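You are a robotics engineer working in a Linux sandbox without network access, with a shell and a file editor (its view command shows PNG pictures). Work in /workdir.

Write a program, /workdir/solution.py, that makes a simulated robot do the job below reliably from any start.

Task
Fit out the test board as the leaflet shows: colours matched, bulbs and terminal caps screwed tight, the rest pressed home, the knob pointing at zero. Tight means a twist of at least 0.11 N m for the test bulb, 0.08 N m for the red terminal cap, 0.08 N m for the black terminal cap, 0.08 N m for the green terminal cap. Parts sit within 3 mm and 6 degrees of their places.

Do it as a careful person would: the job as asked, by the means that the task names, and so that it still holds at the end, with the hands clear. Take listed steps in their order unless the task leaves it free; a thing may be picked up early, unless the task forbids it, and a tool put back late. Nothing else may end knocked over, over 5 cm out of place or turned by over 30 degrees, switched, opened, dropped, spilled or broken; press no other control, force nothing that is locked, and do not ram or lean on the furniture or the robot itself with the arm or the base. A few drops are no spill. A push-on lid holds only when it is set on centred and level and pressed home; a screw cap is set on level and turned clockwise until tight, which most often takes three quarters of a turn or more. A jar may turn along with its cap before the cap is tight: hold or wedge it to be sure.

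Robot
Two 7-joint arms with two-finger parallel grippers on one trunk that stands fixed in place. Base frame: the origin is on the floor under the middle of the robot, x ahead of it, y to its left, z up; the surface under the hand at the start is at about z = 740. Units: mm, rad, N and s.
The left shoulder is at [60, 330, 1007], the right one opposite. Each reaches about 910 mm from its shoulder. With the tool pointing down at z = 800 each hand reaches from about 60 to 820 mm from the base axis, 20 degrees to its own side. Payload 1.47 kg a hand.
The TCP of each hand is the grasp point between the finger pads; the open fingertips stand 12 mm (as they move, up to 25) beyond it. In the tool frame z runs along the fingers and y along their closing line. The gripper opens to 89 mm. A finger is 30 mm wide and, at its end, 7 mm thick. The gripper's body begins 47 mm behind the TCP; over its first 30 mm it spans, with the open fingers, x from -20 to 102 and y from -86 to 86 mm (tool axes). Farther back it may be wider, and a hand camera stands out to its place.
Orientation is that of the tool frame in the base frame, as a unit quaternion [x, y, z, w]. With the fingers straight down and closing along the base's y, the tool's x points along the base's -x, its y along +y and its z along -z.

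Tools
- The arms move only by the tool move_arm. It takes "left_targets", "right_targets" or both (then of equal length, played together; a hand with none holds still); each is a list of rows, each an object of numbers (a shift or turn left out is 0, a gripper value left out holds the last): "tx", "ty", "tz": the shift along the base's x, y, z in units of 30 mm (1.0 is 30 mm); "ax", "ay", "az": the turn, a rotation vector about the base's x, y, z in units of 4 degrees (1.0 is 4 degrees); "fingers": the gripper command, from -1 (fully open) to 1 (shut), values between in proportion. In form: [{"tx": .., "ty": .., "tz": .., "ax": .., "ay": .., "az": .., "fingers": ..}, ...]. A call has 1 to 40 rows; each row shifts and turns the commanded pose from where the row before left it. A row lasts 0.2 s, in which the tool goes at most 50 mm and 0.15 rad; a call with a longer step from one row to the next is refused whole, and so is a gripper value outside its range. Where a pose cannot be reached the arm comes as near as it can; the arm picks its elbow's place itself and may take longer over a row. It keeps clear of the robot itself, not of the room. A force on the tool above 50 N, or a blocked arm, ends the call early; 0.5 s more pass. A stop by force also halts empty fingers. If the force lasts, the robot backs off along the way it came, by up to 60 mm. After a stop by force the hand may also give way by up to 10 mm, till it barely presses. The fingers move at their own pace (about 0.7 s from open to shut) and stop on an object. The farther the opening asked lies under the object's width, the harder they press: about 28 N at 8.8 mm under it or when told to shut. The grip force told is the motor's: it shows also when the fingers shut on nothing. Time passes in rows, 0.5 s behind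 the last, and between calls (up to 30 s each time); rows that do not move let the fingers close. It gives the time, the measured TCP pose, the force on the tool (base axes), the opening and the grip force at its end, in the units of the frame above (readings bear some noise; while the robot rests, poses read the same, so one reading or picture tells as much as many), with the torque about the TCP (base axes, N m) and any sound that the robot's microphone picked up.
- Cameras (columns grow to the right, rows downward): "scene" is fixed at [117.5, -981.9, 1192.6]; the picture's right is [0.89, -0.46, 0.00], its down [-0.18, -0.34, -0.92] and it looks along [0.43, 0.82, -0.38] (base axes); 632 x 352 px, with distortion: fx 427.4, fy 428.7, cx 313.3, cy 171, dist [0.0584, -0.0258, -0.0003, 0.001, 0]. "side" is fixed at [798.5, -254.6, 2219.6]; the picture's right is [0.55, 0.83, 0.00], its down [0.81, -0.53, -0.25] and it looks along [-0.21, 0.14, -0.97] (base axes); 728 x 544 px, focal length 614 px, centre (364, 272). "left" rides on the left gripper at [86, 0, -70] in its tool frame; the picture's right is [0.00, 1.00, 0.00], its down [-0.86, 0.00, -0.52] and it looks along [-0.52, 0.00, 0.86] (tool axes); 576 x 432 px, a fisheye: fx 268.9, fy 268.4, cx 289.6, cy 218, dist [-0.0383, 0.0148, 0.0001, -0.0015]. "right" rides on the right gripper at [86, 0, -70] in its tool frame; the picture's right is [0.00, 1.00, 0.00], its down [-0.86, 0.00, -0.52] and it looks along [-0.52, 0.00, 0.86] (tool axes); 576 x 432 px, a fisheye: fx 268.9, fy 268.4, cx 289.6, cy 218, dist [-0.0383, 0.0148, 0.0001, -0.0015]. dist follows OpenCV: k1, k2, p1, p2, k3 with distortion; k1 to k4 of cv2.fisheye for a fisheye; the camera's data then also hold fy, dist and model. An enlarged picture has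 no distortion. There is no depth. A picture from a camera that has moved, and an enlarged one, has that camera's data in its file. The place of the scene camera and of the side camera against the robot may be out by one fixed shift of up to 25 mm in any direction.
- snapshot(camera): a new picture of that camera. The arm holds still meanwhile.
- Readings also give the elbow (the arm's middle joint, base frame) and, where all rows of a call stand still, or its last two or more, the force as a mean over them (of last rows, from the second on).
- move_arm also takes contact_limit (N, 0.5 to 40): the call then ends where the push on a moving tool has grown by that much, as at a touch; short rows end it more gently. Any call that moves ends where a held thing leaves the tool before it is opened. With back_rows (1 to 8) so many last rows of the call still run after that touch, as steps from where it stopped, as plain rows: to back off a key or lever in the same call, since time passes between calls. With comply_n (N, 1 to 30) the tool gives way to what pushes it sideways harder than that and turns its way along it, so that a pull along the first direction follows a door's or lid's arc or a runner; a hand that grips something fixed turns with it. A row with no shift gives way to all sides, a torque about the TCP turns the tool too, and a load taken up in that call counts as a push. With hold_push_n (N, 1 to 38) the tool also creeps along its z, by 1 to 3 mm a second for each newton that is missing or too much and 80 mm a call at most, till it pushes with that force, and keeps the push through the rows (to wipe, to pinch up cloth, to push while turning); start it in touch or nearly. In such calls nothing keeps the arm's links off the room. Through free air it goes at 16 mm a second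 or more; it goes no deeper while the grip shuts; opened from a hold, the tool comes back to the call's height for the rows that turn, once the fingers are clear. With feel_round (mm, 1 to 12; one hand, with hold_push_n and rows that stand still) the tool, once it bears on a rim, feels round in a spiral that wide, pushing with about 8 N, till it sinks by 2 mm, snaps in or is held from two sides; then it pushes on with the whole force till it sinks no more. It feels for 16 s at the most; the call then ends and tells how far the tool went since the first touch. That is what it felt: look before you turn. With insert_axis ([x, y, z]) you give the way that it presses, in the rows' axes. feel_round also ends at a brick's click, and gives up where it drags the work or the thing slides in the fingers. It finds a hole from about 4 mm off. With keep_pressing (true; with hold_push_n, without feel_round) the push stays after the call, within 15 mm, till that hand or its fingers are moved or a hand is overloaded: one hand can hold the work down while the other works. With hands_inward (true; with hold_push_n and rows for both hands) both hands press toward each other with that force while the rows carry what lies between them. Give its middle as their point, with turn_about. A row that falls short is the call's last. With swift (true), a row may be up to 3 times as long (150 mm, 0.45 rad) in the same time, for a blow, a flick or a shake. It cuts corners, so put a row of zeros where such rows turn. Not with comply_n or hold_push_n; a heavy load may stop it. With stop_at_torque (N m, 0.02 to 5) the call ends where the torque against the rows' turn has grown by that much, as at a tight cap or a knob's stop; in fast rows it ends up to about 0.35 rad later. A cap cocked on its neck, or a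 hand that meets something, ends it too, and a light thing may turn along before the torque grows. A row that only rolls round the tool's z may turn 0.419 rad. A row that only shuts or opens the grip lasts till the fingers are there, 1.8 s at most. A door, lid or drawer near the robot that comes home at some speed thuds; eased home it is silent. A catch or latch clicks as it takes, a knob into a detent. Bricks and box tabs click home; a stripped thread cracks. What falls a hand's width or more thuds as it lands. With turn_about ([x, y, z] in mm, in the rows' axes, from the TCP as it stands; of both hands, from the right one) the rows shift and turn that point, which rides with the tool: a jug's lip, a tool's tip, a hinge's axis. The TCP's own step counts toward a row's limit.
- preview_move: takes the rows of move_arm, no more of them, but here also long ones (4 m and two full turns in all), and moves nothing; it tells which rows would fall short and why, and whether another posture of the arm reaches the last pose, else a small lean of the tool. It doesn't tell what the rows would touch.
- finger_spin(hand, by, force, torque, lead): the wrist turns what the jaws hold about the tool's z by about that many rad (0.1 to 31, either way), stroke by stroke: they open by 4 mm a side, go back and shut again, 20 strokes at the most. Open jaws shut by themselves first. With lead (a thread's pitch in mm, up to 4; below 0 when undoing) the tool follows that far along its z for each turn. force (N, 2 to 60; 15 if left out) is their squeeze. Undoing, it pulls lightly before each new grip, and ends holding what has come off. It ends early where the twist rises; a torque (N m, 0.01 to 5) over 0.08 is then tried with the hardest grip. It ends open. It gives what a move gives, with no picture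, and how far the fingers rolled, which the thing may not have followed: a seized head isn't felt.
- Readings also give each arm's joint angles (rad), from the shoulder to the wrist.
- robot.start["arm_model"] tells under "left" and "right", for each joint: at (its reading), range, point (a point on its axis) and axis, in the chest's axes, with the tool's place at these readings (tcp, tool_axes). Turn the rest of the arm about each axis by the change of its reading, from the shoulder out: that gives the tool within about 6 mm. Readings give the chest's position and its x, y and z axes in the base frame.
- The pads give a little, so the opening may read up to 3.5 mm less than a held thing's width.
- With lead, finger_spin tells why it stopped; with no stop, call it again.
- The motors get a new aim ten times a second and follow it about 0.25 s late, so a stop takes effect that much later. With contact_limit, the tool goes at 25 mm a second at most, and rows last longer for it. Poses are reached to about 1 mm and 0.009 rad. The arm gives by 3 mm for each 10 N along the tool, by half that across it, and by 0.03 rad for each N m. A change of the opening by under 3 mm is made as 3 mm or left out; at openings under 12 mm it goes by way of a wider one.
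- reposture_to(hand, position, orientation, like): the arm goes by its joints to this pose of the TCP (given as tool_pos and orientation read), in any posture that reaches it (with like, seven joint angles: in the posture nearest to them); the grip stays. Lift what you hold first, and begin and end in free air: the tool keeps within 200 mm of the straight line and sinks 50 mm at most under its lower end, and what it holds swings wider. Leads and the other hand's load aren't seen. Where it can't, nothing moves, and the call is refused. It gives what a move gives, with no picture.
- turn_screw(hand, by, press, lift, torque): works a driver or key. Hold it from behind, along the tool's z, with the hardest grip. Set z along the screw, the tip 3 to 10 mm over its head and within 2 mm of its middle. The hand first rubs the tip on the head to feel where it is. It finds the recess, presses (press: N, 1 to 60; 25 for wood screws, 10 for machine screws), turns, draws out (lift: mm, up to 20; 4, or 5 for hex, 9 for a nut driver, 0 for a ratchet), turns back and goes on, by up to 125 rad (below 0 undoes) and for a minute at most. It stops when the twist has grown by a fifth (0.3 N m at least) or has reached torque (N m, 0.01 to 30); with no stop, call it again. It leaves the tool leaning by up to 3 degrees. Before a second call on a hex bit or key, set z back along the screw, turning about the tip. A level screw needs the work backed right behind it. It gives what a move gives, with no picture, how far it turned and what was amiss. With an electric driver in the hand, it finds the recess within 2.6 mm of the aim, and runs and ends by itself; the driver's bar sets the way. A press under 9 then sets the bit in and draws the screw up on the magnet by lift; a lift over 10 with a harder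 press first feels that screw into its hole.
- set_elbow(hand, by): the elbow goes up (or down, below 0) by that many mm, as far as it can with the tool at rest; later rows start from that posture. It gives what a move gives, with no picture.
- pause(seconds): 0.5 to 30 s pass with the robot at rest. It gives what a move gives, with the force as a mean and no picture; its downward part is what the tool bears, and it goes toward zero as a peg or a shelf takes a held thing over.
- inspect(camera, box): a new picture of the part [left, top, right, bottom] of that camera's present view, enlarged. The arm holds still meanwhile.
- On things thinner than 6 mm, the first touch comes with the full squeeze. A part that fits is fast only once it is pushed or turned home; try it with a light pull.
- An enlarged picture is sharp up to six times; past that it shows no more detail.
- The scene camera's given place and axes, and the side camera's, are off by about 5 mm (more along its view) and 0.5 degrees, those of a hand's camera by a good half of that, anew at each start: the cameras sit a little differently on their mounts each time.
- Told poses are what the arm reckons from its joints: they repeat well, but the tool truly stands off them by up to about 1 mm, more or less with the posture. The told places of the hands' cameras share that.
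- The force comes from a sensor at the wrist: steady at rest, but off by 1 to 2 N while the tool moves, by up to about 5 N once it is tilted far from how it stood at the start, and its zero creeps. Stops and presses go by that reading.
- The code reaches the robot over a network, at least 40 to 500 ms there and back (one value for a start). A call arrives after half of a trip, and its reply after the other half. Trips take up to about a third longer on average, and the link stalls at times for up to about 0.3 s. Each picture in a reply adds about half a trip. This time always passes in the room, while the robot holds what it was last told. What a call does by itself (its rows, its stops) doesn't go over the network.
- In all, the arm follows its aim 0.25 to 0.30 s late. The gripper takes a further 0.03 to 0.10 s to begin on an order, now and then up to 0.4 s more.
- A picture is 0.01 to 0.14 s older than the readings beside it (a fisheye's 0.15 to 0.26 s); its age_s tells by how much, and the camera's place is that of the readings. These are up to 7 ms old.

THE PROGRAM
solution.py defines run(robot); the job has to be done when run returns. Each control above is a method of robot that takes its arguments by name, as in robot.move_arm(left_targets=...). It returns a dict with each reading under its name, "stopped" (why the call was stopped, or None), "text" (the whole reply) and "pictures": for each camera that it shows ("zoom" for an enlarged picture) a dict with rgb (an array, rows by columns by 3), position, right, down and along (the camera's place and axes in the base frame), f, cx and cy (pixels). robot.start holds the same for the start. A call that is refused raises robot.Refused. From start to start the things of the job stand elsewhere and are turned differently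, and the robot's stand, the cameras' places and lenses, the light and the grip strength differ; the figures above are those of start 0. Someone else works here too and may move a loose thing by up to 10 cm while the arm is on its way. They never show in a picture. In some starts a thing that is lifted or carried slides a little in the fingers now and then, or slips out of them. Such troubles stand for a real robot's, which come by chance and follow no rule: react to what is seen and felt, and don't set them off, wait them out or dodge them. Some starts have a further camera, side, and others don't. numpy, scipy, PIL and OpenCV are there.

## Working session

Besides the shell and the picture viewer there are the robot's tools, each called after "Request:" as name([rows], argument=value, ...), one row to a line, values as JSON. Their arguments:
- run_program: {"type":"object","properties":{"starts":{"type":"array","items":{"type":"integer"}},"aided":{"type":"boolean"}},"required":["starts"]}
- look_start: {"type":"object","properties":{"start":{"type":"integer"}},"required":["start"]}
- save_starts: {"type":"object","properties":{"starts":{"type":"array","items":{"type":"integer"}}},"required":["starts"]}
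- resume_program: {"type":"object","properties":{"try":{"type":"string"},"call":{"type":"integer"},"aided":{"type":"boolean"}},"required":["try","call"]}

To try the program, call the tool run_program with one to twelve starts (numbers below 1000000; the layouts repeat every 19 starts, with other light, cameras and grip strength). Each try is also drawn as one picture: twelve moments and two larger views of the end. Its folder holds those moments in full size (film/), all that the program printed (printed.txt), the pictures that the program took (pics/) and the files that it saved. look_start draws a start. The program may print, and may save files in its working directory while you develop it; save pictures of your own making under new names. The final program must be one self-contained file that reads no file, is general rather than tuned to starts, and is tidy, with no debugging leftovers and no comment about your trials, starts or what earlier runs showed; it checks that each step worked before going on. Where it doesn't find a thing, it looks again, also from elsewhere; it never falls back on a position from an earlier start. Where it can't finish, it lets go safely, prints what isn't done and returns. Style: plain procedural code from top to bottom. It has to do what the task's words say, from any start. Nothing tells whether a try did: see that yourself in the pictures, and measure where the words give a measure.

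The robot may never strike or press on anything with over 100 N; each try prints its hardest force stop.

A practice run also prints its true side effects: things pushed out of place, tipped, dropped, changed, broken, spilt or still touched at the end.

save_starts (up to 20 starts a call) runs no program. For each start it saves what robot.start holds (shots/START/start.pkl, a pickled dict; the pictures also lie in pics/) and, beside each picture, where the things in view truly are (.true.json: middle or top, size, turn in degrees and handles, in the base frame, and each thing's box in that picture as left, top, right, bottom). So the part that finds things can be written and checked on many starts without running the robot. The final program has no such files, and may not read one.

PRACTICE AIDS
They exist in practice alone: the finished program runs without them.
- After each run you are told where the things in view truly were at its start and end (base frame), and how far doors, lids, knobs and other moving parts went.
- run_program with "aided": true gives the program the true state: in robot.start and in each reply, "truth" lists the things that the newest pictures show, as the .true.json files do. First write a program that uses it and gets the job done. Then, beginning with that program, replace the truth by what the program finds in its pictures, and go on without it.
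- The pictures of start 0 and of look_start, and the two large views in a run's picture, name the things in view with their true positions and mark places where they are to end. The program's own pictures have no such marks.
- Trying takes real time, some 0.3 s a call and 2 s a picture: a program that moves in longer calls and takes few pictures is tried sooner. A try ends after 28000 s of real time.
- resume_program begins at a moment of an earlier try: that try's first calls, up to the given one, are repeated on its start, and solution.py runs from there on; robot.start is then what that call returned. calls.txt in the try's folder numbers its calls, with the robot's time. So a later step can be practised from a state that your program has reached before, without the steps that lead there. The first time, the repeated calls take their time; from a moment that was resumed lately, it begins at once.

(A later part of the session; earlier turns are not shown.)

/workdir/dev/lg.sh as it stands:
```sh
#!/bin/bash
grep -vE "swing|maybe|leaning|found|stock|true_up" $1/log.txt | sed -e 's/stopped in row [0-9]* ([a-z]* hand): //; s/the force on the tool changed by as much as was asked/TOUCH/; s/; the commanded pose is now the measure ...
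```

Request:
run_program(starts=[69,70,72,73,74,75,109,77])

```text
start 69: the program ran to its end; ended at 2109 s after 901 calls; force stops 0; side effects: none; picture: runs/034_start69/film.png
truly, at the start (base frame, mm): test bulb middle [518.0, 280.0, 759.0], turned 161.0 degrees; test bulb middle [720.0, 225.0, 758.0], turned -85.0 degrees; fuse carrier middle [491.0, -435.0, 752.0], turned 1.0 degrees; fuse carrier middle [619.0, -417.0, 752.0], turned -160.0 degrees; black capacitor middle [373.0, 420.0, 752.0], turned -5.0 degrees; shorting link middle [871.0, 305.0, 746.0], turned 128.0 degrees; yellow capacitor middle [392.0, 36.0, 753.0], turned -67.0 degrees; shorting link middle [610.0, 254.0, 746.0], turned -168.0 degrees; blue capacitor middle [594.0, 555.0, 755.0], turned -41.0 degrees; shorting link middle [787.0, 398.0, 746.0], turned -72.0 degrees; red capacitor middle [416.0, 232.0, 756.0], turned 156.0 degrees; shorting link middle [808.0, 283.0, 746.0], turned 148.0 degrees; regulator knob middle [482.0, -336.0, 749.0], turned -43.0 degrees; orange lens middle [538.0, -225.0, 748.0], turned 0.0 degrees; green lens middle [600.0, -186.0, 748.0], turned -174.0 degrees; red terminal cap middle [411.0, -48.0, 749.0], turned -29.0 degrees
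truly, at the end (base frame, mm): test bulb middle [649.0, 105.0, 816.0], turned -39.0 degrees; test bulb middle [649.0, 185.0, 816.0], turned 17.0 degrees; fuse carrier middle [647.0, -100.0, 796.0], turned 90.0 degrees; fuse carrier middle [647.0, -45.0, 796.0], turned -90.0 degrees; black capacitor middle [581.0, 193.0, 805.0], turned -90.0 degrees; shorting link middle [516.0, 81.0, 793.0], turned -90.0 degrees; yellow capacitor middle [581.0, 138.0, 807.0], turned -90.0 degrees; shorting link middle [497.0, 25.0, 793.0], turned -90.0 degrees; blue capacitor middle [581.0, 81.0, 808.0], turned 90.0 degrees; shorting link middle [516.0, 137.0, 793.0], turned -90.0 degrees; red capacitor middle [581.0, 25.0, 810.0], turned -90.0 degrees; shorting link middle [497.0, 193.0, 793.0], turned 90.0 degrees; regulator knob middle [567.0, -49.0, 786.0], turned -91.0 degrees; orange lens middle [587.0, -111.0, 783.0], turned 31.0 degrees; green lens middle [549.0, -111.0, 783.0], turned -86.0 degrees; red terminal cap middle [501.0, -27.0, 791.0], turned -25.0 degrees
Setback: the link had to be dragged free
The board is fitted out.
cpu 97

start 70: the program ran to its end; ended at 1972 s after 789 calls; force stops 0; side effects: none; picture: runs/034_start70/film.png
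truly, at the start (base frame, mm): test bulb middle [660.0, 275.0, 782.0], turned -90.0 degrees; test bulb middle [802.0, 245.0, 759.0], turned 83.0 degrees; fuse carrier middle [405.0, -596.0, 752.0], turned 59.0 degrees; fuse carrier middle [425.0, -203.0, 752.0], turned -14.0 degrees; black capacitor middle [361.0, 222.0, 752.0], turned 80.0 degrees; shorting link middle [507.0, 127.0, 746.0], turned 36.0 degrees; yellow capacitor middle [494.0, 417.0, 753.0], turned 152.0 degrees; shorting link middle [435.0, 129.0, 746.0], turned 167.0 degrees; blue capacitor middle [435.0, 8.0, 755.0], turned 92.0 degrees; shorting link middle [400.0, 76.0, 746.0], turned 90.0 degrees; red capacitor middle [574.0, 406.0, 756.0], turned -83.0 degrees; shorting link middle [401.0, -72.0, 746.0], turned -40.0 degrees; regulator knob middle [490.0, -411.0, 749.0], turned 82.0 degrees; orange lens middle [615.0, -529.0, 748.0], turned -165.0 degrees; green lens middle [444.0, -432.0, 748.0], turned -100.0 degrees; red terminal cap middle [518.0, -322.0, 749.0], turned 144.0 degrees
truly, at the end (base frame, mm): test bulb middle [649.0, 35.0, 816.0], turned -114.0 degrees; test bulb middle [649.0, -45.0, 816.0], turned 6.0 degrees; fuse carrier middle [647.0, -250.0, 797.0], turned 90.0 degrees; fuse carrier middle [647.0, -195.0, 797.0], turned 90.0 degrees; black capacitor middle [581.0, 44.0, 805.0], turned -90.0 degrees; shorting link middle [498.0, -125.0, 793.0], turned -90.0 degrees; yellow capacitor middle [581.0, -13.0, 807.0], turned -90.0 degrees; shorting link middle [517.0, -69.0, 793.0], turned -91.0 degrees; blue capacitor middle [581.0, -69.0, 808.0], turned 90.0 degrees; shorting link middle [517.0, -13.0, 793.0], turned -90.0 degrees; red capacitor middle [581.0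, -125.0, 810.0], turned 90.0 degrees; shorting link middle [497.0, 43.0, 793.0], turned 90.0 degrees; regulator knob middle [567.0, -199.0, 786.0], turned -90.0 degrees; orange lens middle [587.0, -261.0, 783.0], turned -103.0 degrees; green lens middle [549.0, -261.0, 783.0], turned -71.0 degrees; red terminal cap middle [501.0, -177.0, 791.0], turned 120.0 degrees
Setback: the yellow capacitor could not be picked up
The board is fitted out.
cpu 108

start 72: the program ran to its end; ended at 2004 s after 921 calls; force stops 0; side effects: none; picture: runs/034_start72/film.png
truly, at the start (base frame, mm): test bulb middle [888.0, 261.0, 759.0], turned 64.0 degrees; test bulb middle [746.0, 212.0, 759.0], turned -111.0 degrees; fuse carrier middle [550.0, -445.0, 752.0], turned -166.0 degrees; fuse carrier middle [572.0, -231.0, 754.0], turned -45.0 degrees; black capacitor middle [544.0, 442.0, 752.0], turned 20.0 degrees; shorting link middle [412.0, 170.0, 746.0], turned 16.0 degrees; yellow capacitor middle [780.0, 430.0, 753.0], turned -76.0 degrees; shorting link middle [701.0, 462.0, 746.0], turned -74.0 degrees; blue capacitor middle [628.0, 482.0, 755.0], turned 158.0 degrees; shorting link middle [367.0, 385.0, 746.0], turned -44.0 degrees; red capacitor middle [401.0, 86.0, 756.0], turned -15.0 degrees; shorting link middle [444.0, 486.0, 746.0], turned 23.0 degrees; regulator knob middle [547.0, -374.0, 749.0], turned -98.0 degrees; orange lens middle [477.0, -393.0, 748.0], turned -162.0 degrees; green lens middle [730.0, -27.0, 748.0], turned 92.0 degrees; red terminal cap middle [390.0, -114.0, 749.0], turned 124.0 degrees
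truly, at the end (base frame, mm): test bulb middle [649.0, 55.0, 816.0], turned 5.0 degrees; test bulb middle [649.0, 135.0, 816.0], turned 4.0 degrees; fuse carrier middle [646.0, -95.0, 796.0], turned 90.0 degrees; fuse carrier middle [647.0, -150.0, 796.0], turned 90.0 degrees; black capacitor middle [581.0, 143.0, 805.0], turned -90.0 degrees; shorting link middle [516.0, 87.0, 793.0], turned -90.0 degrees; yellow capacitor middle [581.0, 87.0, 807.0], turned 90.0 degrees; shorting link middle [516.0, 31.0, 793.0], turned 90.0 degrees; blue capacitor middle [581.0, 30.0, 808.0], turned 90.0 degrees; shorting link middle [498.0, -25.0, 793.0], turned 90.0 degrees; red capacitor middle [581.0, -25.0, 810.0], turned -90.0 degrees; shorting link middle [497.0, 143.0, 793.0], turned 90.0 degrees; regulator knob middle [567.0, -99.0, 786.0], turned -89.0 degrees; orange lens middle [587.0, -161.0, 783.0], turned -130.0 degrees; green lens middle [549.0, -161.0, 783.0], turned 92.0 degrees; red terminal cap middle [501.0, -77.0, 791.0], turned 147.0 degrees
Setback: the black capacitor could not be picked up
Setback: the black capacitor is not where it was
Setback: the red capacitor did not go in
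Setback: the red capacitor did not go in
Setback: the right hand was stopped on its way
Setback: the green terminal cap slipped out of the fingers
The board is fitted out.
cpu 168

start 73: the program ran to its end; ended at 1828 s after 826 calls; force stops 1, the hardest at 50 N; side effects: none; picture: runs/034_start73/film.png
truly, at the start (base frame, mm): test bulb middle [751.0, 330.0, 759.0], turned 10.0 degrees; test bulb middle [624.0, 114.0, 758.0], turned -104.0 degrees; fuse carrier middle [646.0, -94.0, 752.0], turned 78.0 degrees; fuse carrier middle [707.0, -308.0, 752.0], turned -143.0 degrees; black capacitor middle [459.0, 492.0, 752.0], turned 143.0 degrees; shorting link middle [643.0, 289.0, 746.0], turned 166.0 degrees; yellow capacitor middle [299.0, 158.0, 753.0], turned 32.0 degrees; shorting link middle [291.0, 306.0, 746.0], turned 45.0 degrees; blue capacitor middle [560.0, 453.0, 755.0], turned 19.0 degrees; shorting link middle [321.0, 456.0, 746.0], turned -16.0 degrees; red capacitor middle [589.0, 207.0, 756.0], turned -44.0 degrees; shorting link middle [312.0, -56.0, 746.0], turned -119.0 degrees; regulator knob middle [362.0, -332.0, 749.0], turned 149.0 degrees; orange lens middle [358.0, -388.0, 748.0], turned 98.0 degrees; green lens middle [458.0, -411.0, 748.0], turned -162.0 degrees; red terminal cap middle [303.0, -229.0, 749.0], turned -20.0 degrees
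truly, at the end (base frame, mm): test bulb middle [549.0, 135.0, 816.0], turned 15.0 degrees; test bulb middle [549.0, 55.0, 816.0], turned -11.0 degrees; fuse carrier middle [546.0, -150.0, 796.0], turned 90.0 degrees; fuse carrier middle [546.0, -95.0, 796.0], turned -90.0 degrees; black capacitor middle [481.0, 143.0, 805.0], turned 90.0 degrees; shorting link middle [416.0, 87.0, 793.0], turned 90.0 degrees; yellow capacitor middle [481.0, 86.0, 807.0], turned -90.0 degrees; shorting link middle [416.0, 31.0, 793.0], turned -90.0 degrees; blue capacitor middle [481.0, 31.0, 808.0], turned 90.0 degrees; shorting link middle [397.0, -25.0, 793.0], turned -90.0 degrees; red capacitor middle [481.0, -25.0, 810.0], turned 90.0 degrees; shorting link middle [398.0, 143.0, 793.0], turned 90.0 degrees; regulator knob middle [467.0, -99.0, 786.0], turned -89.0 degrees; orange lens middle [487.0, -161.0, 783.0], turned -50.0 degrees; green lens middle [449.0, -161.0, 783.0], turned 41.0 degrees; red terminal cap middle [401.0, -77.0, 791.0], turned 19.0 degrees
Setback: the right hand was stopped on its way
Setback: the green lens slipped out of the fingers
Setback: the green terminal cap could not be picked up
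The board is fitted out.
cpu 110

start 74: the program ran to its end; ended at 1889 s after 845 calls; force stops 0; side effects: none; picture: runs/034_start74/film.png
truly, at the start (base frame, mm): test bulb middle [789.0, 284.0, 759.0], turned 91.0 degrees; test bulb middle [617.0, 212.0, 758.0], turned -83.0 degrees; fuse carrier middle [367.0, -239.0, 752.0], turned 61.0 degrees; fuse carrier middle [560.0, -473.0, 752.0], turned -20.0 degrees; black capacitor middle [347.0, 124.0, 752.0], turned 86.0 degrees; shorting link middle [665.0, 453.0, 746.0], turned -35.0 degrees; yellow capacitor middle [706.0, 120.0, 753.0], turned 145.0 degrees; shorting link middle [510.0, 222.0, 746.0], turned 45.0 degrees; blue capacitor middle [333.0, 269.0, 755.0], turned 84.0 degrees; shorting link middle [422.0, 199.0, 746.0], turned -153.0 degrees; red capacitor middle [482.0, 505.0, 756.0], turned -71.0 degrees; shorting link middle [352.0, 199.0, 746.0], turned 131.0 degrees; regulator knob middle [442.0, -293.0, 749.0], turned -86.0 degrees; orange lens middle [709.0, -174.0, 748.0], turned -172.0 degrees; green lens middle [757.0, -331.0, 748.0], turned -115.0 degrees; red terminal cap middle [576.0, -210.0, 749.0], turned -11.0 degrees
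truly, at the end (base frame, mm): test bulb middle [599.0, 135.0, 816.0], turned -72.0 degrees; test bulb middle [599.0, 55.0, 816.0], turned -36.0 degrees; fuse carrier middle [596.0, -95.0, 796.0], turned 90.0 degrees; fuse carrier middle [596.0, -150.0, 796.0], turned 90.0 degrees; black capacitor middle [531.0, 143.0, 805.0], turned -90.0 degrees; shorting link middle [466.0, 87.0, 793.0], turned 90.0 degrees; yellow capacitor middle [531.0, 88.0, 807.0], turned 90.0 degrees; shorting link middle [466.0, 31.0, 793.0], turned -90.0 degrees; blue capacitor middle [531.0, 32.0, 808.0], turned -90.0 degrees; shorting link middle [448.0, -25.0, 793.0], turned -90.0 degrees; red capacitor middle [531.0, -25.0, 810.0], turned 90.0 degrees; shorting link middle [447.0, 143.0, 793.0], turned -90.0 degrees; regulator knob middle [517.0, -99.0, 786.0], turned -90.0 degrees; orange lens middle [537.0, -161.0, 783.0], turned 159.0 degrees; green lens middle [499.0, -161.0, 783.0], turned -86.0 degrees; red terminal cap middle [451.0, -77.0, 791.0], turned -64.0 degrees
Setback: the link had to be dragged free
Setback: the link had to be dragged free
Setback: the link could not be picked up
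The board is fitted out.
cpu 122

start 75: the program ran to its end; ended at 1949 s after 914 calls; force stops 1, the hardest at 50 N; side effects: none; picture: runs/034_start75/film.png
truly, at the start (base frame, mm): test bulb middle [710.0, 425.0, 782.0], turned -90.0 degrees; test bulb middle [710.0, 335.0, 782.0], turned -90.0 degrees; fuse carrier middle [772.0, -431.0, 752.0], turned -105.0 degrees; fuse carrier middle [519.0, -214.0, 752.0], turned -79.0 degrees; black capacitor middle [812.0, 229.0, 752.0], turned -24.0 degrees; shorting link middle [451.0, 298.0, 746.0], turned -47.0 degrees; yellow capacitor middle [477.0, 78.0, 753.0], turned 162.0 degrees; shorting link middle [809.0, 388.0, 746.0], turned -24.0 degrees; blue capacitor middle [458.0, 167.0, 755.0], turned 97.0 degrees; shorting link middle [876.0, 300.0, 746.0], turned -101.0 degrees; red capacitor middle [646.0, 270.0, 756.0], turned 78.0 degrees; shorting link middle [543.0, 257.0, 746.0], turned -155.0 degrees; regulator knob middle [604.0, -284.0, 749.0], turned -98.0 degrees; orange lens middle [817.0, -279.0, 748.0], turned -88.0 degrees; green lens middle [592.0, -184.0, 748.0], turned 124.0 degrees; red terminal cap middle [455.0, -105.0, 749.0], turned 139.0 degrees
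truly, at the end (base frame, mm): test bulb middle [699.0, 105.0, 816.0], turned -52.0 degrees; test bulb middle [699.0, 185.0, 816.0], turned -112.0 degrees; fuse carrier middle [697.0, -100.0, 796.0], turned 90.0 degrees; fuse carrier middle [697.0, -45.0, 796.0], turned 90.0 degrees; black capacitor middle [631.0, 193.0, 805.0], turned -90.0 degrees; shorting link middle [566.0, 137.0, 793.0], turned -90.0 degrees; yellow capacitor middle [631.0, 137.0, 807.0], turned 90.0 degrees; shorting link middle [547.0, 193.0, 793.0], turned -90.0 degrees; blue capacitor middle [631.0, 81.0, 808.0], turned -90.0 degrees; shorting link middle [547.0, 25.0, 793.0], turned -90.0 degrees; red capacitor middle [631.0, 26.0, 810.0], turned -90.0 degrees; shorting link middle [566.0, 81.0, 793.0], turned -90.0 degrees; regulator knob middle [617.0, -49.0, 786.0], turned -90.0 degrees; orange lens middle [637.0, -111.0, 783.0], turned -56.0 degrees; green lens middle [599.0, -111.0, 783.0], turned 124.0 degrees; red terminal cap middle [551.0, -27.0, 791.0], turned 152.0 degrees
Setback: the yellow capacitor could not be picked up
Setback: the link had to be dragged free
Setback: the link could not be picked up
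The board is fitted out.
cpu 134

start 109: the program ran to its end; ended at 2984 s after 1331 calls; force stops 2, the hardest at 50 N; side effects: tb block was pushed out of place; picture: runs/034_start109/film.png
truly, at the start (base frame, mm): test bulb middle [718.0, 431.0, 759.0], turned 6.0 degrees; test bulb middle [679.0, 300.0, 758.0], turned -49.0 degrees; fuse carrier middle [652.0, -396.0, 754.0], turned -126.0 degrees; fuse carrier middle [561.0, -314.0, 752.0], turned -115.0 degrees; black capacitor middle [661.0, 256.0, 776.0], turned -160.0 degrees; shorting link middle [518.0, 167.0, 746.0], turned -114.0 degrees; yellow capacitor middle [382.0, -159.0, 753.0], turned 72.0 degrees; shorting link middle [680.0, 175.0, 746.0], turned 110.0 degrees; blue capacitor middle [415.0, 161.0, 755.0], turned -151.0 degrees; shorting link middle [333.0, 246.0, 746.0], turned -36.0 degrees; red capacitor middle [358.0, 79.0, 756.0], turned -7.0 degrees; shorting link middle [395.0, 420.0, 746.0], turned -110.0 degrees; regulator knob middle [561.0, -407.0, 749.0], turned -61.0 degrees; orange lens middle [608.0, -517.0, 748.0], turned -158.0 degrees; green lens middle [472.0, -593.0, 748.0], turned 92.0 degrees; red terminal cap middle [476.0, -266.0, 749.0], turned 6.0 degrees
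truly, at the end (base frame, mm): test bulb middle [599.0, 85.0, 816.0], turned -167.0 degrees; test bulb middle [599.0, 5.0, 816.0], turned 137.0 degrees; fuse carrier middle [596.0, -200.0, 796.0], turned 90.0 degrees; fuse carrier middle [597.0, -145.0, 796.0], turned 90.0 degrees; black capacitor middle [595.0, 150.0, 777.0], turned 119.0 degrees; shorting link middle [448.0, -75.0, 793.0], turned 90.0 degrees; yellow capacitor middle [531.0, 37.0, 807.0], turned 90.0 degrees; shorting link middle [467.0, -19.0, 793.0], turned -89.0 degrees; blue capacitor middle [531.0, -19.0, 808.0], turned -90.0 degrees; shorting link middle [447.0, 93.0, 793.0], turned -90.0 degrees; red capacitor middle [531.0, -74.0, 810.0], turned -90.0 degrees; shorting link middle [466.0, 37.0, 793.0], turned 90.0 degrees; regulator knob middle [517.0, -149.0, 786.0], turned -89.0 degrees; orange lens middle [537.0, -211.0, 783.0], turned -131.0 degrees; green lens middle [499.0, -211.0, 783.0], turned 92.0 degrees; red terminal cap middle [451.0, -127.0, 791.0], turned -48.0 degrees
Setback: the black capacitor could not be picked up
Setback: the black capacitor slipped out of the fingers
Setback: the black capacitor slipped out of the fingers
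Setback: the rack of the black capacitor cannot be held
Setback: the rack of the black capacitor cannot be held
Setback: the rack of the black capacitor cannot be held
Setback: the black capacitor had to be dragged free
Setback: the rack of the black capacitor cannot be held
Setback: the rack of the black capacitor cannot be held
Setback: the rack of the black capacitor cannot be held
Setback: the black capacitor had to be dragged free
Setback: the rack of the black capacitor cannot be held
Setback: the rack of the black capacitor cannot be held
Setback: the rack of the black capacitor cannot be held
Setback: the black capacitor had to be dragged free
Setback: the link had to be dragged free
Not done: black capacitor
cpu 271

start 77: the program ran to its end; ended at 2066 s after 892 calls; force stops 0; side effects: none; picture: runs/034_start77/film.png
truly, at the start (base frame, mm): test bulb middle [853.0, 258.0, 759.0], turned 64.0 degrees; test bulb middle [779.0, 150.0, 759.0], turned -40.0 degrees; fuse carrier middle [553.0, -390.0, 752.0], turned 111.0 degrees; fuse carrier middle [467.0, -291.0, 752.0], turned -52.0 degrees; black capacitor middle [699.0, 126.0, 752.0], turned -105.0 degrees; shorting link middle [447.0, 69.0, 746.0], turned -75.0 degrees; yellow capacitor middle [601.0, 135.0, 753.0], turned 96.0 degrees; shorting link middle [778.0, 391.0, 746.0], turned 28.0 degrees; blue capacitor middle [813.0, 38.0, 755.0], turned 149.0 degrees; shorting link middle [564.0, 402.0, 746.0], turned -123.0 degrees; red capacitor middle [441.0, 185.0, 756.0], turned -59.0 degrees; shorting link middle [543.0, 107.0, 746.0], turned -98.0 degrees; regulator knob middle [512.0, -465.0, 749.0], turned -40.0 degrees; orange lens middle [597.0, -490.0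, 748.0], turned -23.0 degrees; green lens middle [622.0, -579.0, 748.0], turned 117.0 degrees; red terminal cap middle [586.0, -308.0, 749.0], turned -104.0 degrees
truly, at the end (base frame, mm): test bulb middle [699.0, 35.0, 816.0], turned -174.0 degrees; test bulb middle [699.0, -45.0, 816.0], turned 100.0 degrees; fuse carrier middle [697.0, -195.0, 796.0], turned 90.0 degrees; fuse carrier middle [697.0, -250.0, 796.0], turned 90.0 degrees; black capacitor middle [631.0, 43.0, 805.0], turned 90.0 degrees; shorting link middle [547.0, 43.0, 793.0], turned 90.0 degrees; yellow capacitor middle [631.0, -12.0, 807.0], turned 90.0 degrees; shorting link middle [548.0, -125.0, 793.0], turned 89.0 degrees; blue capacitor middle [631.0, -69.0, 808.0], turned 90.0 degrees; shorting link middle [567.0, -13.0, 793.0], turned 90.0 degrees; red capacitor middle [631.0, -124.0, 810.0], turned 90.0 degrees; shorting link middle [567.0, -69.0, 793.0], turned 90.0 degrees; regulator knob middle [617.0, -199.0, 786.0], turned -90.0 degrees; orange lens middle [637.0, -261.0, 783.0], turned -24.0 degrees; green lens middle [599.0, -261.0, 783.0], turned 36.0 degrees; red terminal cap middle [551.0, -177.0, 791.0], turned -163.0 degrees
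Setback: the green lens slipped out of the fingers
The board is fitted out.
cpu 108
```

```bash
cd /workdir && bash dev/lg.sh runs/034_start109 | grep -vE "pins|bore|examine" | awk -F'[][ ]' '$2>=60 && $2<=330' | grep -v "right {}\|left {}" | cut -c1-170 | head -120
```

```text
[70 110] table 296.00 996.00 -656.00 546.00 leaflet [ 736.64 -184. 763.96 234. ] racks [array([517.21, 284.23, 284.76, 170.19]), array([ 701.29, -333.95, 103.65, 139. ])]
[70 110] HOLD [[ 0.71 0. -0.71]
[74 151] right {cl5} [482.6 288.1 785.9] F [0.4, 0.6, 2.4] w 0.00 TOUCH
[83 163] PICK black capacitor left axial [661.05 311.01 774.98] cost 5.28 z [ 0.01 0. -1. ] w 24.86 42.86
[86 174] hover black capacitor fit 0.83 0.83 moved [-1.37 -1.02 0.17] [ 0.71 0.53 -90.74]
[87 180] left {cl5} [658.5 310.1 808.7] F [0.3, -0.2, 0.2] w 43.30 
[89 190] rocked [657.7 309.6 821.3] [ 0. -1.7 -12. ] [-1. 0.6 25.9]
[93 197] left {cl5} [659.3 309.9 808.9] F [-0.1, -0.6, 0.1] w 42.90 
[95 206] rocked [658.7 309.8 821.2] [ 0. 1.2 -12.6] [-0.9 0.3 26.3]
[99 214] left {cl5} [659.4 309.5 809.4] F [0.2, 0.2, 0.3] w 42.50 
[101 223] rocked [658.7 310.3 822. ] [ -0.8 1.5 -12.1] [-0.5 0.9 25.5]
[105 230] left {cl5} [659.8 310.2 811.1] F [0.1, -0.2, 0.4] w 42.50 
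[107 240] rocked [659.2 309.6 823.1] [ -0.8 0.6 -12.4] [-0.2 0.3 26.2]
[111 246] left {cl5} [659. 310.2 811.8] F [0.3, -0.3, 0.1] w 42.90 
[113 256] rocked [658.5 310.4 824.3] [ -1.5 -0.5 -12.1] [-0.1 -0.1 25.7]
[117 263] left {cl5} [659.4 309.9 812.5] F [0.0, -0.4, 0.0] w 42.50 
[119 272] rocked [658.4 310.1 825. ] [ -1.9 1.3 -12.2] [ 0.1 0.2 25.7]
[123 280] left {cl5} [659.6 309.6 813.9] F [0.2, -0.2, 0.5] w 42.50 
[125 289] rocked [659. 308.7 826.3] [ -1.9 -1.4 -12.1] [ 0.8 -0.2 25.6]
[129 296] left {cl5} [659.1 309.8 814.6] F [0.3, 0.1, 0.3] w 42.50 
[131 305] rocked [658.6 309.8 827.7] [ -1.7 -0.5 -12.2] [ 0.4 -0.4 26.2]
[135 312] left {cl5} [659.7 309.6 815.6] F [0.3, -0.1, 0.5] w 42.50 
[137 322] rocked [659.2 309.2 828. ] [ -0.9 -0.7 -11.8] [ 0.8 -0.3 25.9]
[141 329] left {cl5} [659.4 309.6 815.6] F [0.0, -0.2, 0.6] w 42.50 
[143 338] rocked [657.9 309.9 828.4] [ -1.9 -0.1 -11.7] [ 0.8 -0.2 26. ]
[147 346] left {cl5} [659.1 309.1 815.5] F [0.2, -0.1, 0.5] w 42.50 
[149 355] rocked [658.4 309.5 827.9] [ -1.6 -0.7 -11.6] [ 1. -0.3 25.5]
[153 362] left {cl5} [658.9 309.2 815.5] F [0.4, 0.0, 0.3] w 42.50 
[155 371] rocked [658.5 309.6 828.5] [ -1.5 -1.4 -12. ] [ 1. 0. 25.8]
[159 378] left {cl5} [659.5 309.8 815.5] F [0.3, 0.2, 0.3] w 42.50 
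[161 387] rocked [659. 309.9 828.4] [ -1.5 -0.1 -11.8] [ 0.9 0.1 25.9]
[165 395] left {cl5} [659.7 309.5 816.3] F [0.4, 0.0, 0.1] w 42.50 
[167 404] rocked [658.2 309.5 828.4] [ -1.5 -0.7 -11.9] [ 0.9 -0.4 26.2]
[171 410] left {cl5} [659.7 309.8 815.6] F [0.2, 0.3, 0.5] w 42.50 
[173 420] rocked [658.9 309.8 828.3] [ -2.1 -0.3 -11.6] [ 1. 0. 26.2]
[177 426] left {cl5} [659.1 310. 815.3] F [0.4, 0.1, 0.3] w 42.50 
[179 435] rocked [658.6 309.4 828.4] [ -1. -0.8 -11.3] [ 1.1 -0.4 25.8]
[183 443] left {cl5} [659.6 309.4 816.3] F [0.1, 0.1, 0.6] w 42.50 
[185 446] left {cl5} [659.5 310.1 816.3] F [0.9, -0.2, 0.7] w 25.00 TOUCH
[188 453] SETBACK the black capacitor could not be picked up 
[196 461] HOLD [[ 0.35 0.61 -0.71]
[198 474] right {cl5} [543.9 286.3 786. ] F [1.6, 0.2, 1.2] w 0.00 TOUCH
[208 487] PICK black capacitor left axial [672.98 339.43 774.99] cost 0.12 z [ 0. 0. -1.] w 24.83 42.83
[211 509] hover black capacitor fit 0.89 0.80 moved [-1.73 -0.58 0.39] [ 0.28 0.27 -92.15]
[212 514] left {cl5} [670.8 338.9 804.1] F [-0.2, 0.1, 0.4] w 43.30 
[214 523] rocked [671.8 345.3 813. ] [ 5.4 6.5 -10.9] [-2.2 -7.3 27.9]
[219 531] left {cl5} [671.2 339.2 804.3] F [0.0, -0.1, 0.5] w 42.90 
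[221 541] rocked [672.9 347. 814.8] [ 6.1 6.5 -8.8] [-1.3 -5.5 27.3]
[226 549] left {cl5} [671.2 338.8 805. ] F [0.2, 0.6, 0.4] w 42.90 
[228 558] rocked [672.3 345.9 815. ] [ 5.6 6.2 -9.5] [-1.2 -5.9 27.8]
[233 567] left {cl5} [671.8 339.2 806. ] F [0.3, 0.1, 0.6] w 42.90 
[235 576] rocked [673.2 349.5 816.6] [ 6. 8.9 -8.9] [ 1.3 -3. 25.9]
[240 585] left {cl5} [671.6 338.6 807. ] F [0.2, 0.1, 0.6] w 43.30 TOUCH
[242 594] rocked [671.7 340.8 820.2] [ 2.6 1.2 -5.1] [-0.8 -1.3 5.6]
[247 602] left {cl5} [671.9 338.8 807.6] F [0.2, -0.3, 0.9] w 42.90 
[249 612] rocked [672.8 341.1 821.1] [ 3.3 1.1 -7.2] [-3. -1.5 8.7]
[253 619] left {cl5} [670.8 338.4 808.9] F [0.0, 0.1, 0.3] w 42.90 
[255 628] rocked [671.7 338.2 823.6] [-0.6 0.8 -2.3] [1.9 0.5 0.8]
[259 636] left {cl5} [671. 339.5 809.8] F [-0.2, -0.2, 0.6] w 42.90 
[261 645] rocked [670.8 339.2 824.4] [-0.1 -0.2 0.4] [1.7 0.5 0.7]
[263 650] SETBACK the black capacitor slipped out of the fingers 
[272 663] HOLD [[ 0.61 0.35 -0.71]
[275 691] right {cl5} [545.2 284.2 785.7] F [1.1, 0.2, 1.8] w 0.00 TOUCH
[285 704] PICK black capacitor left axial [679.21 286.71 774.95] cost 0.38 z [-0. 0. -1.] w 25.00 43.00
[288 724] hover black capacitor fit 0.90 0.76 moved [-0.65 -1.29 0.4 ] [ 0.18 0.44 -88.92]
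[289 729] left {cl5} [678. 285.2 804.4] F [0.2, -0.1, 0.4] w 42.90 
[291 738] rocked [677.2 285.2 814.7] [ 0.2 0.3 -14.2] [ 1.3 -1.6 27.6]
[296 747] left {cl5} [678.3 286.2 804.1] F [0.4, 0.1, 0.7] w 42.90 
[298 756] rocked [676.7 286. 814.5] [ -0.4 2.1 -15.3] [ 0.8 -3. 28.3]
[303 764] left {cl5} [678.6 285. 805.5] F [0.5, 0.2, 0.3] w 42.50 
[305 774] rocked [677.1 285.8 816.7] [ -0.8 1.8 -14.8] [ 4.2 -1.6 28. ]
[310 783] left {cl5} [678.3 285.4 806.3] F [0.3, -0.3, 0.7] w 42.90 
[312 792] rocked [675.6 286. 815. ] [ -2.2 1.5 -15.6] [ 3.9 -2.4 27.8]
[316 798] left {cl5} [678.4 284.9 807.3] F [0.3, -0.5, 0.8] w 42.90 
[319 805] SETBACK the black capacitor slipped out of the fingers 
```

```bash
cd /workdir && for s in 73 75 109; do echo == $s; grep -vE "maybe|pins|examine|found|stock" runs/034_start$s/log.txt | grep -B6 -A3 -E "50 N|above" | cut -c1-250 | head -24; done; echo; grep -vE "maybe|pins|examine|found|stock" runs/034_start72/log.txt | grep -B4 -A2 "stopped on its way" | cut -c1-250
```

```text
== 73
[358 814]   touch at 3.70 []
[359 815]      sink 4.00 [-1.   0.   7.7] F [-0.2  0.3  4.9] []
[360 816]      sink 4.00 [ 0.1 -0.1  7.5] F [-0.7 -0.1 10.4] []
[361 818]      sink 4.00 [-0.4 -0.1  7.4] F [-0.6 -1.  16.1] []
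[362 819]      sink 4.00 [ 0.  -0.3  7.4] F [-1.1 -1.2 21.3] []
[363 820]      sink 4.00 [-0.4 -0.9  7.3] F [-1.4 -1.6 26.7] []
[364 821]    > move_arm right {'hold_push_n': np.float64(34.7)} [479.5  29.7 862. ] F [-1.3, -1.1, 2.4] w 0.00 heard: snap | stopped in row 3 (right hand): the force on the tool passed its limit at 50 N (the readings are from after the stop); the com
[367 824]   seated blue capacitor 0.97 [-0.24  0.43  0.25] [0.61 0.06 0.06]
[367 824] PICK red capacitor left side [588.83 206.83 755.85] cost 19.32 z [-0.14 -0.15 -0.98] w 31.88 43.88
[368 826] swing left [595.08 225.52 839.24] dq [ 0.76  0.85 -0.03 -0.53  0.23 -0.17  2.37]
== 75
[121 236]   sits 6.13 (np.float64(1.8534058049854718), np.float64(6.2224694466685975))
[125 245]    > move_arm right {'contact_limit': 4} [698.2 -43.5 844.3] F [-0.1, 0.1, 0.6] w 0.00 stopped in row 14 (right hand): the force on the tool changed by as much as was asked
[125 245]   touch at 5.45 []
[126 246]      sink 4.00 [-1.2  -0.8   8.95] F [1.2 0.5 3.7] []
[127 248]      sink 4.00 [-0.3  -0.7   8.35] F [-0.7 -1.1  7.7] []
[128 249]      sink 4.00 [-0.5  -0.5   7.65] F [-0.9 -0.9 11.4] []
[129 250]    > move_arm right {} [697.  -44.3 838. ] F [-0.6, -0.1, 0.9] w 0.00 heard: snap | stopped in row 3 (right hand): the force on the tool passed its limit at 50 N (the readings are from after the stop); the commanded pose is now the measured
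[132 253]   seated fuse 0.95 [-0.06  0.07  0.56] [ 0.18  0.4  -0.01]
[132 253] PICK fuse right carry [ 772.17 -431.21  752.27] cost 22.70 z [ 0.02  0.09 -1.  ] w 54.00 72.00
[133 254] swing right [ 770.65 -437.24  830.42] dq [-0.62  0.21  0.04 -0.23  0.06  0.03 -0.38]
== 109
[646 1552] SETBACK the rack of the black capacitor cannot be held 
[646 1552] HOLD None
[646 1552] SETBACK the rack of the black capacitor cannot be held 
[646 1552] DRAG black capacitor left [596.15 164.11 778.25] [ 19.15 -16.07   0.  ] [ 0.  0. -1.]
[647 1566] swing left [596.94 165.01 895.2 ] dq [ 0.65  0.74  0.22 -0.51  0.08 -0.22  0.22]
[649 1573]    > move_arm left {'contact_limit': 3} [598.1 167.  828.6] F [1.0, 0.2, 1.2] w 0.00 stopped in row 22 (left hand): the force on the tool changed by as much as was asked
[650 1576]    > move_arm left {'hold_push_n': 4} [614.7 152.  828.5] F [0.0, -0.2, 0.5] w 0.00 stopped in row 10 (left hand): the force on the tool passed its limit at 50 N (the readings are from after the stop); the commanded pose is now the measure
[651 1578] SETBACK the black capacitor had to be dragged free 
[658 1586]     leaning black capacitor 0.79 0.89 0.59 [0.23 0.58 2.79]
[659 1594] swing left [ 297.86  151.25 1021.06] dq [ 0.29 -1.11  0.13  0.98 -0.11 -0.11  0.11]
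--
[708 1664] HOLD None
[708 1664] SETBACK the rack of the black capacitor cannot be held 
[708 1664] HOLD None
[708 1664] SETBACK the rack of the black capacitor cannot be held 
[708 1664] DRAG black capacitor left [595.94 161.17 774.95] [ 70.48 -25.65   0.  ] [ 0.  0. -1.]
[709 1671] swing left [595.71 161.41 891.77] dq [ 0.82  0.74  0.08 -0.51  0.04 -0.23  0.27]
[711 1678]    > move_arm left {'contact_limit': 3} [595.  162.8 829.1] F [-0.5, -0.4, 0.6] w 0.00 stopped in row 19 (left hand): the force on the tool passed its limit at 50 N (the readings are from after the stop); the commanded pose is now the meas
[712 1685]    > move_arm left {'hold_push_n': 4} [667.5 137.5 798.3] F [-0.5, 0.3, 0.1] w 0.00 
[713 1687] SETBACK the black capacitor had to be dragged free 
[720 1696]     leaning black capacitor 0.80 0.91 0.49 [0.23 0.58 2.69]

[859 1830] SET green terminal cap right [ 500.77 -165.07  781.85] cost 0.10
[859 1830] swing left [ 363.09  542.22 1007.  ] dq [-1.27 -1.01 -0.18  0.85  0.12  0.15 -0.03]
[860 1833] swing right [ 501.25 -164.55  857.16] dq [ 0.71  0.39 -0.28 -0.53 -0.07  0.15 -0.55]
[861 1835]    > reposture_to right {} [ 502.  -165.9  856.8] F [0.1, -0.2, -0.5] w 0.00 stopped (right hand): the held thing left the tool; the commanded pose is now the measured one
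[861 1835] SETBACK the right hand was stopped on its way 
[861 1835] SETBACK the green terminal cap slipped out of the fingers 
[862 1836] swing right [ 439.17 -245.64  968.18] dq [-0.22 -0.62 -0.04  0.38  0.36 -0.    0.02]
```

```bash
cd /workdir && for r in 030_start71 031_start90; do echo == $r; bash dev/lg.sh runs/$r | grep -vE "pins|bore|examine" | awk -F'[][ ]' '$2>=60 && $2<=150' | grep -v "right {}\|left {}" | cut -c1-150 | head -34; done; diff dev/src_031/i_work.py dev/src/i_work.py | head -40; cat dev/e7.py; ls runs | grep -v start[0-9]*$ | tail; ls -d runs/*start71* runs/*start14* runs/*start33* runs/*start52*
```

```text
== 030_start71
== 031_start90
[70 125] table 296.00 994.00 -654.00 544.00 leaflet [ 734.87 -184. 763.57 232. ] racks [array([517.02, 283.32, 285.02, 169.54]), array([ 699.7 , -333.
[70 125] HOLD [[ 0.35 0.61 -0.71]
[74 167] right {cl5} [541. 273.7 785.7] F [0.1, -0.4, 0.9] w 0.00 TOUCH
[84 182] PICK black capacitor left axial [660.96 315.35 774.52] cost 0.19 z [ 0.01 0. -1. ] w 24.92 42.92
[87 216] hover black capacitor fit 0.85 0.88 moved [-0.65 -0.96 0.54] [ 0.26 0.53 -89.82]
[88 222] left {cl5} [660.2 314.7 804.7] F [0.0, 0.0, -0.3] w 42.70 
[90 232] rocked [659.3 318.1 807.6] [ 5.4 2.9 -17.2] [-4.7 -2.8 27.7]
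[95 246] rocked [659.8 313.6 801.6] [ 3. 2.8 -18.9] [-2.6 -2.6 27.2]
[100 262] rocked [658.6 312.7 799.5] [ 2.1 1.6 -18.9] [-1.8 -1.6 27.3]
[105 278] rocked [658.6 313.7 805.3] [ -0.3 1.3 -20.4] [-1.8 -1. 29.5]
[110 294] rocked [660. 314.9 800.4] [ -1.5 -1.3 -18.4] [-0.2 0.7 26.3]
[115 309] rocked [658.2 314.8 806.2] [ -0.7 -0.9 -19.8] [-0.8 0. 28.6]
[120 323] rocked [662.3 314.5 809.5] [ 0. -0.2 -0.2] [-1.2 -5.9 27.1]
[123 330] PASS black capacitor left axial
[130 345] grip black capacitor left 2 fit 0.23 foot moved [-7.15 -0.56 0.17] turned [ 0.16 -3.04 -1.98] SLID
[130 345] SETBACK the black capacitor is not held as it should be
[131 345] grip black capacitor left 1 fit 0.38 foot moved [-5.45 0. -5.59] turned [ 0. -10.82 0. ] SLID
[131 345] PUT black capacitor left [350. -4. 748.78] z [-0. 0. -1.]
[134 354] grip black capacitor left 1 fit 0.35 foot moved [-4.72 0. -3.72] turned [ 0. -5.7 0. ] SLID
[135 359] left {cl4} [352.6 -6.3 793.5] F [-0.1, -0.1, -0.3] w 24.80 
[137 362] PICK black capacitor left axial [350. -4. 767.28] cost 0.08 z [-0. 0. -1.] w 24.97 42.97
[140 367] hover black capacitor fit 0.85 0.18 moved [4.12 0.79 0.03] [ 0.03 0.11 -89.78]
[140 367] SETBACK the black capacitor is not where it was
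38c38,42
<     take_stock([look(spot, 190, 330, lean - Z, hands) for lean in (0.25 * Y, -0.25 * Y, -0.25 * X)])
---
>     """Looks at a spot from three sides; again more aslant, where less gleams, if a part is still missing."""
>     for slant in (0.25, 0.75):
>         take_stock([look(spot, 190, 330, slant * side - Z, hands) for side in (Y, -Y, -X)])
>         if not missing_kinds():
>             return
99c103
<     if kind.small and kind.family != "lens":
---
>     if kind.family in ("cap", "knob"):
128c132
<     for rise in np.linspace(0, 6, 16):
---
>     for rise in np.minimum(np.arange(16), 7):
134c138
<         nudge(hand, GIVE_UP * (force_on(hand)[2] - unladen) * Z)
---
>         nudge(hand, -10 * Z)
136c140,141
<         straight(hand, shift((rise - 3) * Z) @ place, 5)
---
>         withdraw(hand, 10 * Z)
>         approach(hand, shift(rise * Z) @ place, -Z)
264,265c269,271
<     side, rise = SIDE[OTHER[giver] if use == "axial" else giver], int(use != "foot")
<     travel(giver, frame([0, side * rise, 1], [0, -side, rise], MEETING) @ inverse(presented(giver)))
---
>     across = SIDE[OTHER[giver] if use == "axial" else giver] * Y
>     own = frame(X + Z, -across, MEETING + 45 * Z) if use == "foot" else frame(Z + across, Z - across, MEETING)
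>     travel(giver, own @ inverse(presented(giver)))
390,391c396,397
<     for _ in range(3):
<         if not tight:
---
>     for _ in range(6):
>         if not tight and rolled < 40:
529c535
<         except Setback as setback:


def show(tag):
    r = world.readings
    print(tag[:30], r["time"], "L", tool("left")[:3, 3], "F", r["left_ft_force"], "T", r["left_ft_torque"], "w", r["left_width"], "R", tool("right")[:3, 3], "F", r["right_ft_force"], world.sounds)


def run(robot):
    world.robot, world.readings, world.sounds = robot, robot.start, []
    world.mount = world.mount_error = None
    nudge("right", -18 * Z)
    nudge("left", -5 * Z)
    zoom = lambda: call("inspect", camera="right", box=[115, 230, 215, 330])
    across = tool("left")[:3, 1]
    level = tool("left")[2, 3]
    for k in range(12):
        set_fingers("left", 0)
        steps = [10 * Z] + [way * 18 * across for way in (1, 0, 0, -1, -1, 0, 0, 1) * 4] + [0 * Z] * 3
        s = call("move_arm", left_targets=[dict(zip(("tx", "ty", "tz"), (v / 30).tolist())) for v in steps])["stopped"]
        show("rock %d %s" % (k, s))
        zoom()
        nudge("left", 6 * Z)
        show("   try")
        if s or force_on("left")[2] > -2:
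            break
        nudge("left", 0.85 * force_on("left")[2] * Z)
        set_fingers("left", 34)
        withdraw("left", (level - tool("left")[2, 3]) * Z)
    zoom()
runs/011_start14
runs/013_start14
runs/016_start33
runs/019_start33
runs/022_start52
runs/025_start71
runs/026_start71
runs/027_start71
runs/028_start71
runs/029_start71
runs/030_start71grep: runs/030_start71/log.txt: No such file or directory
```

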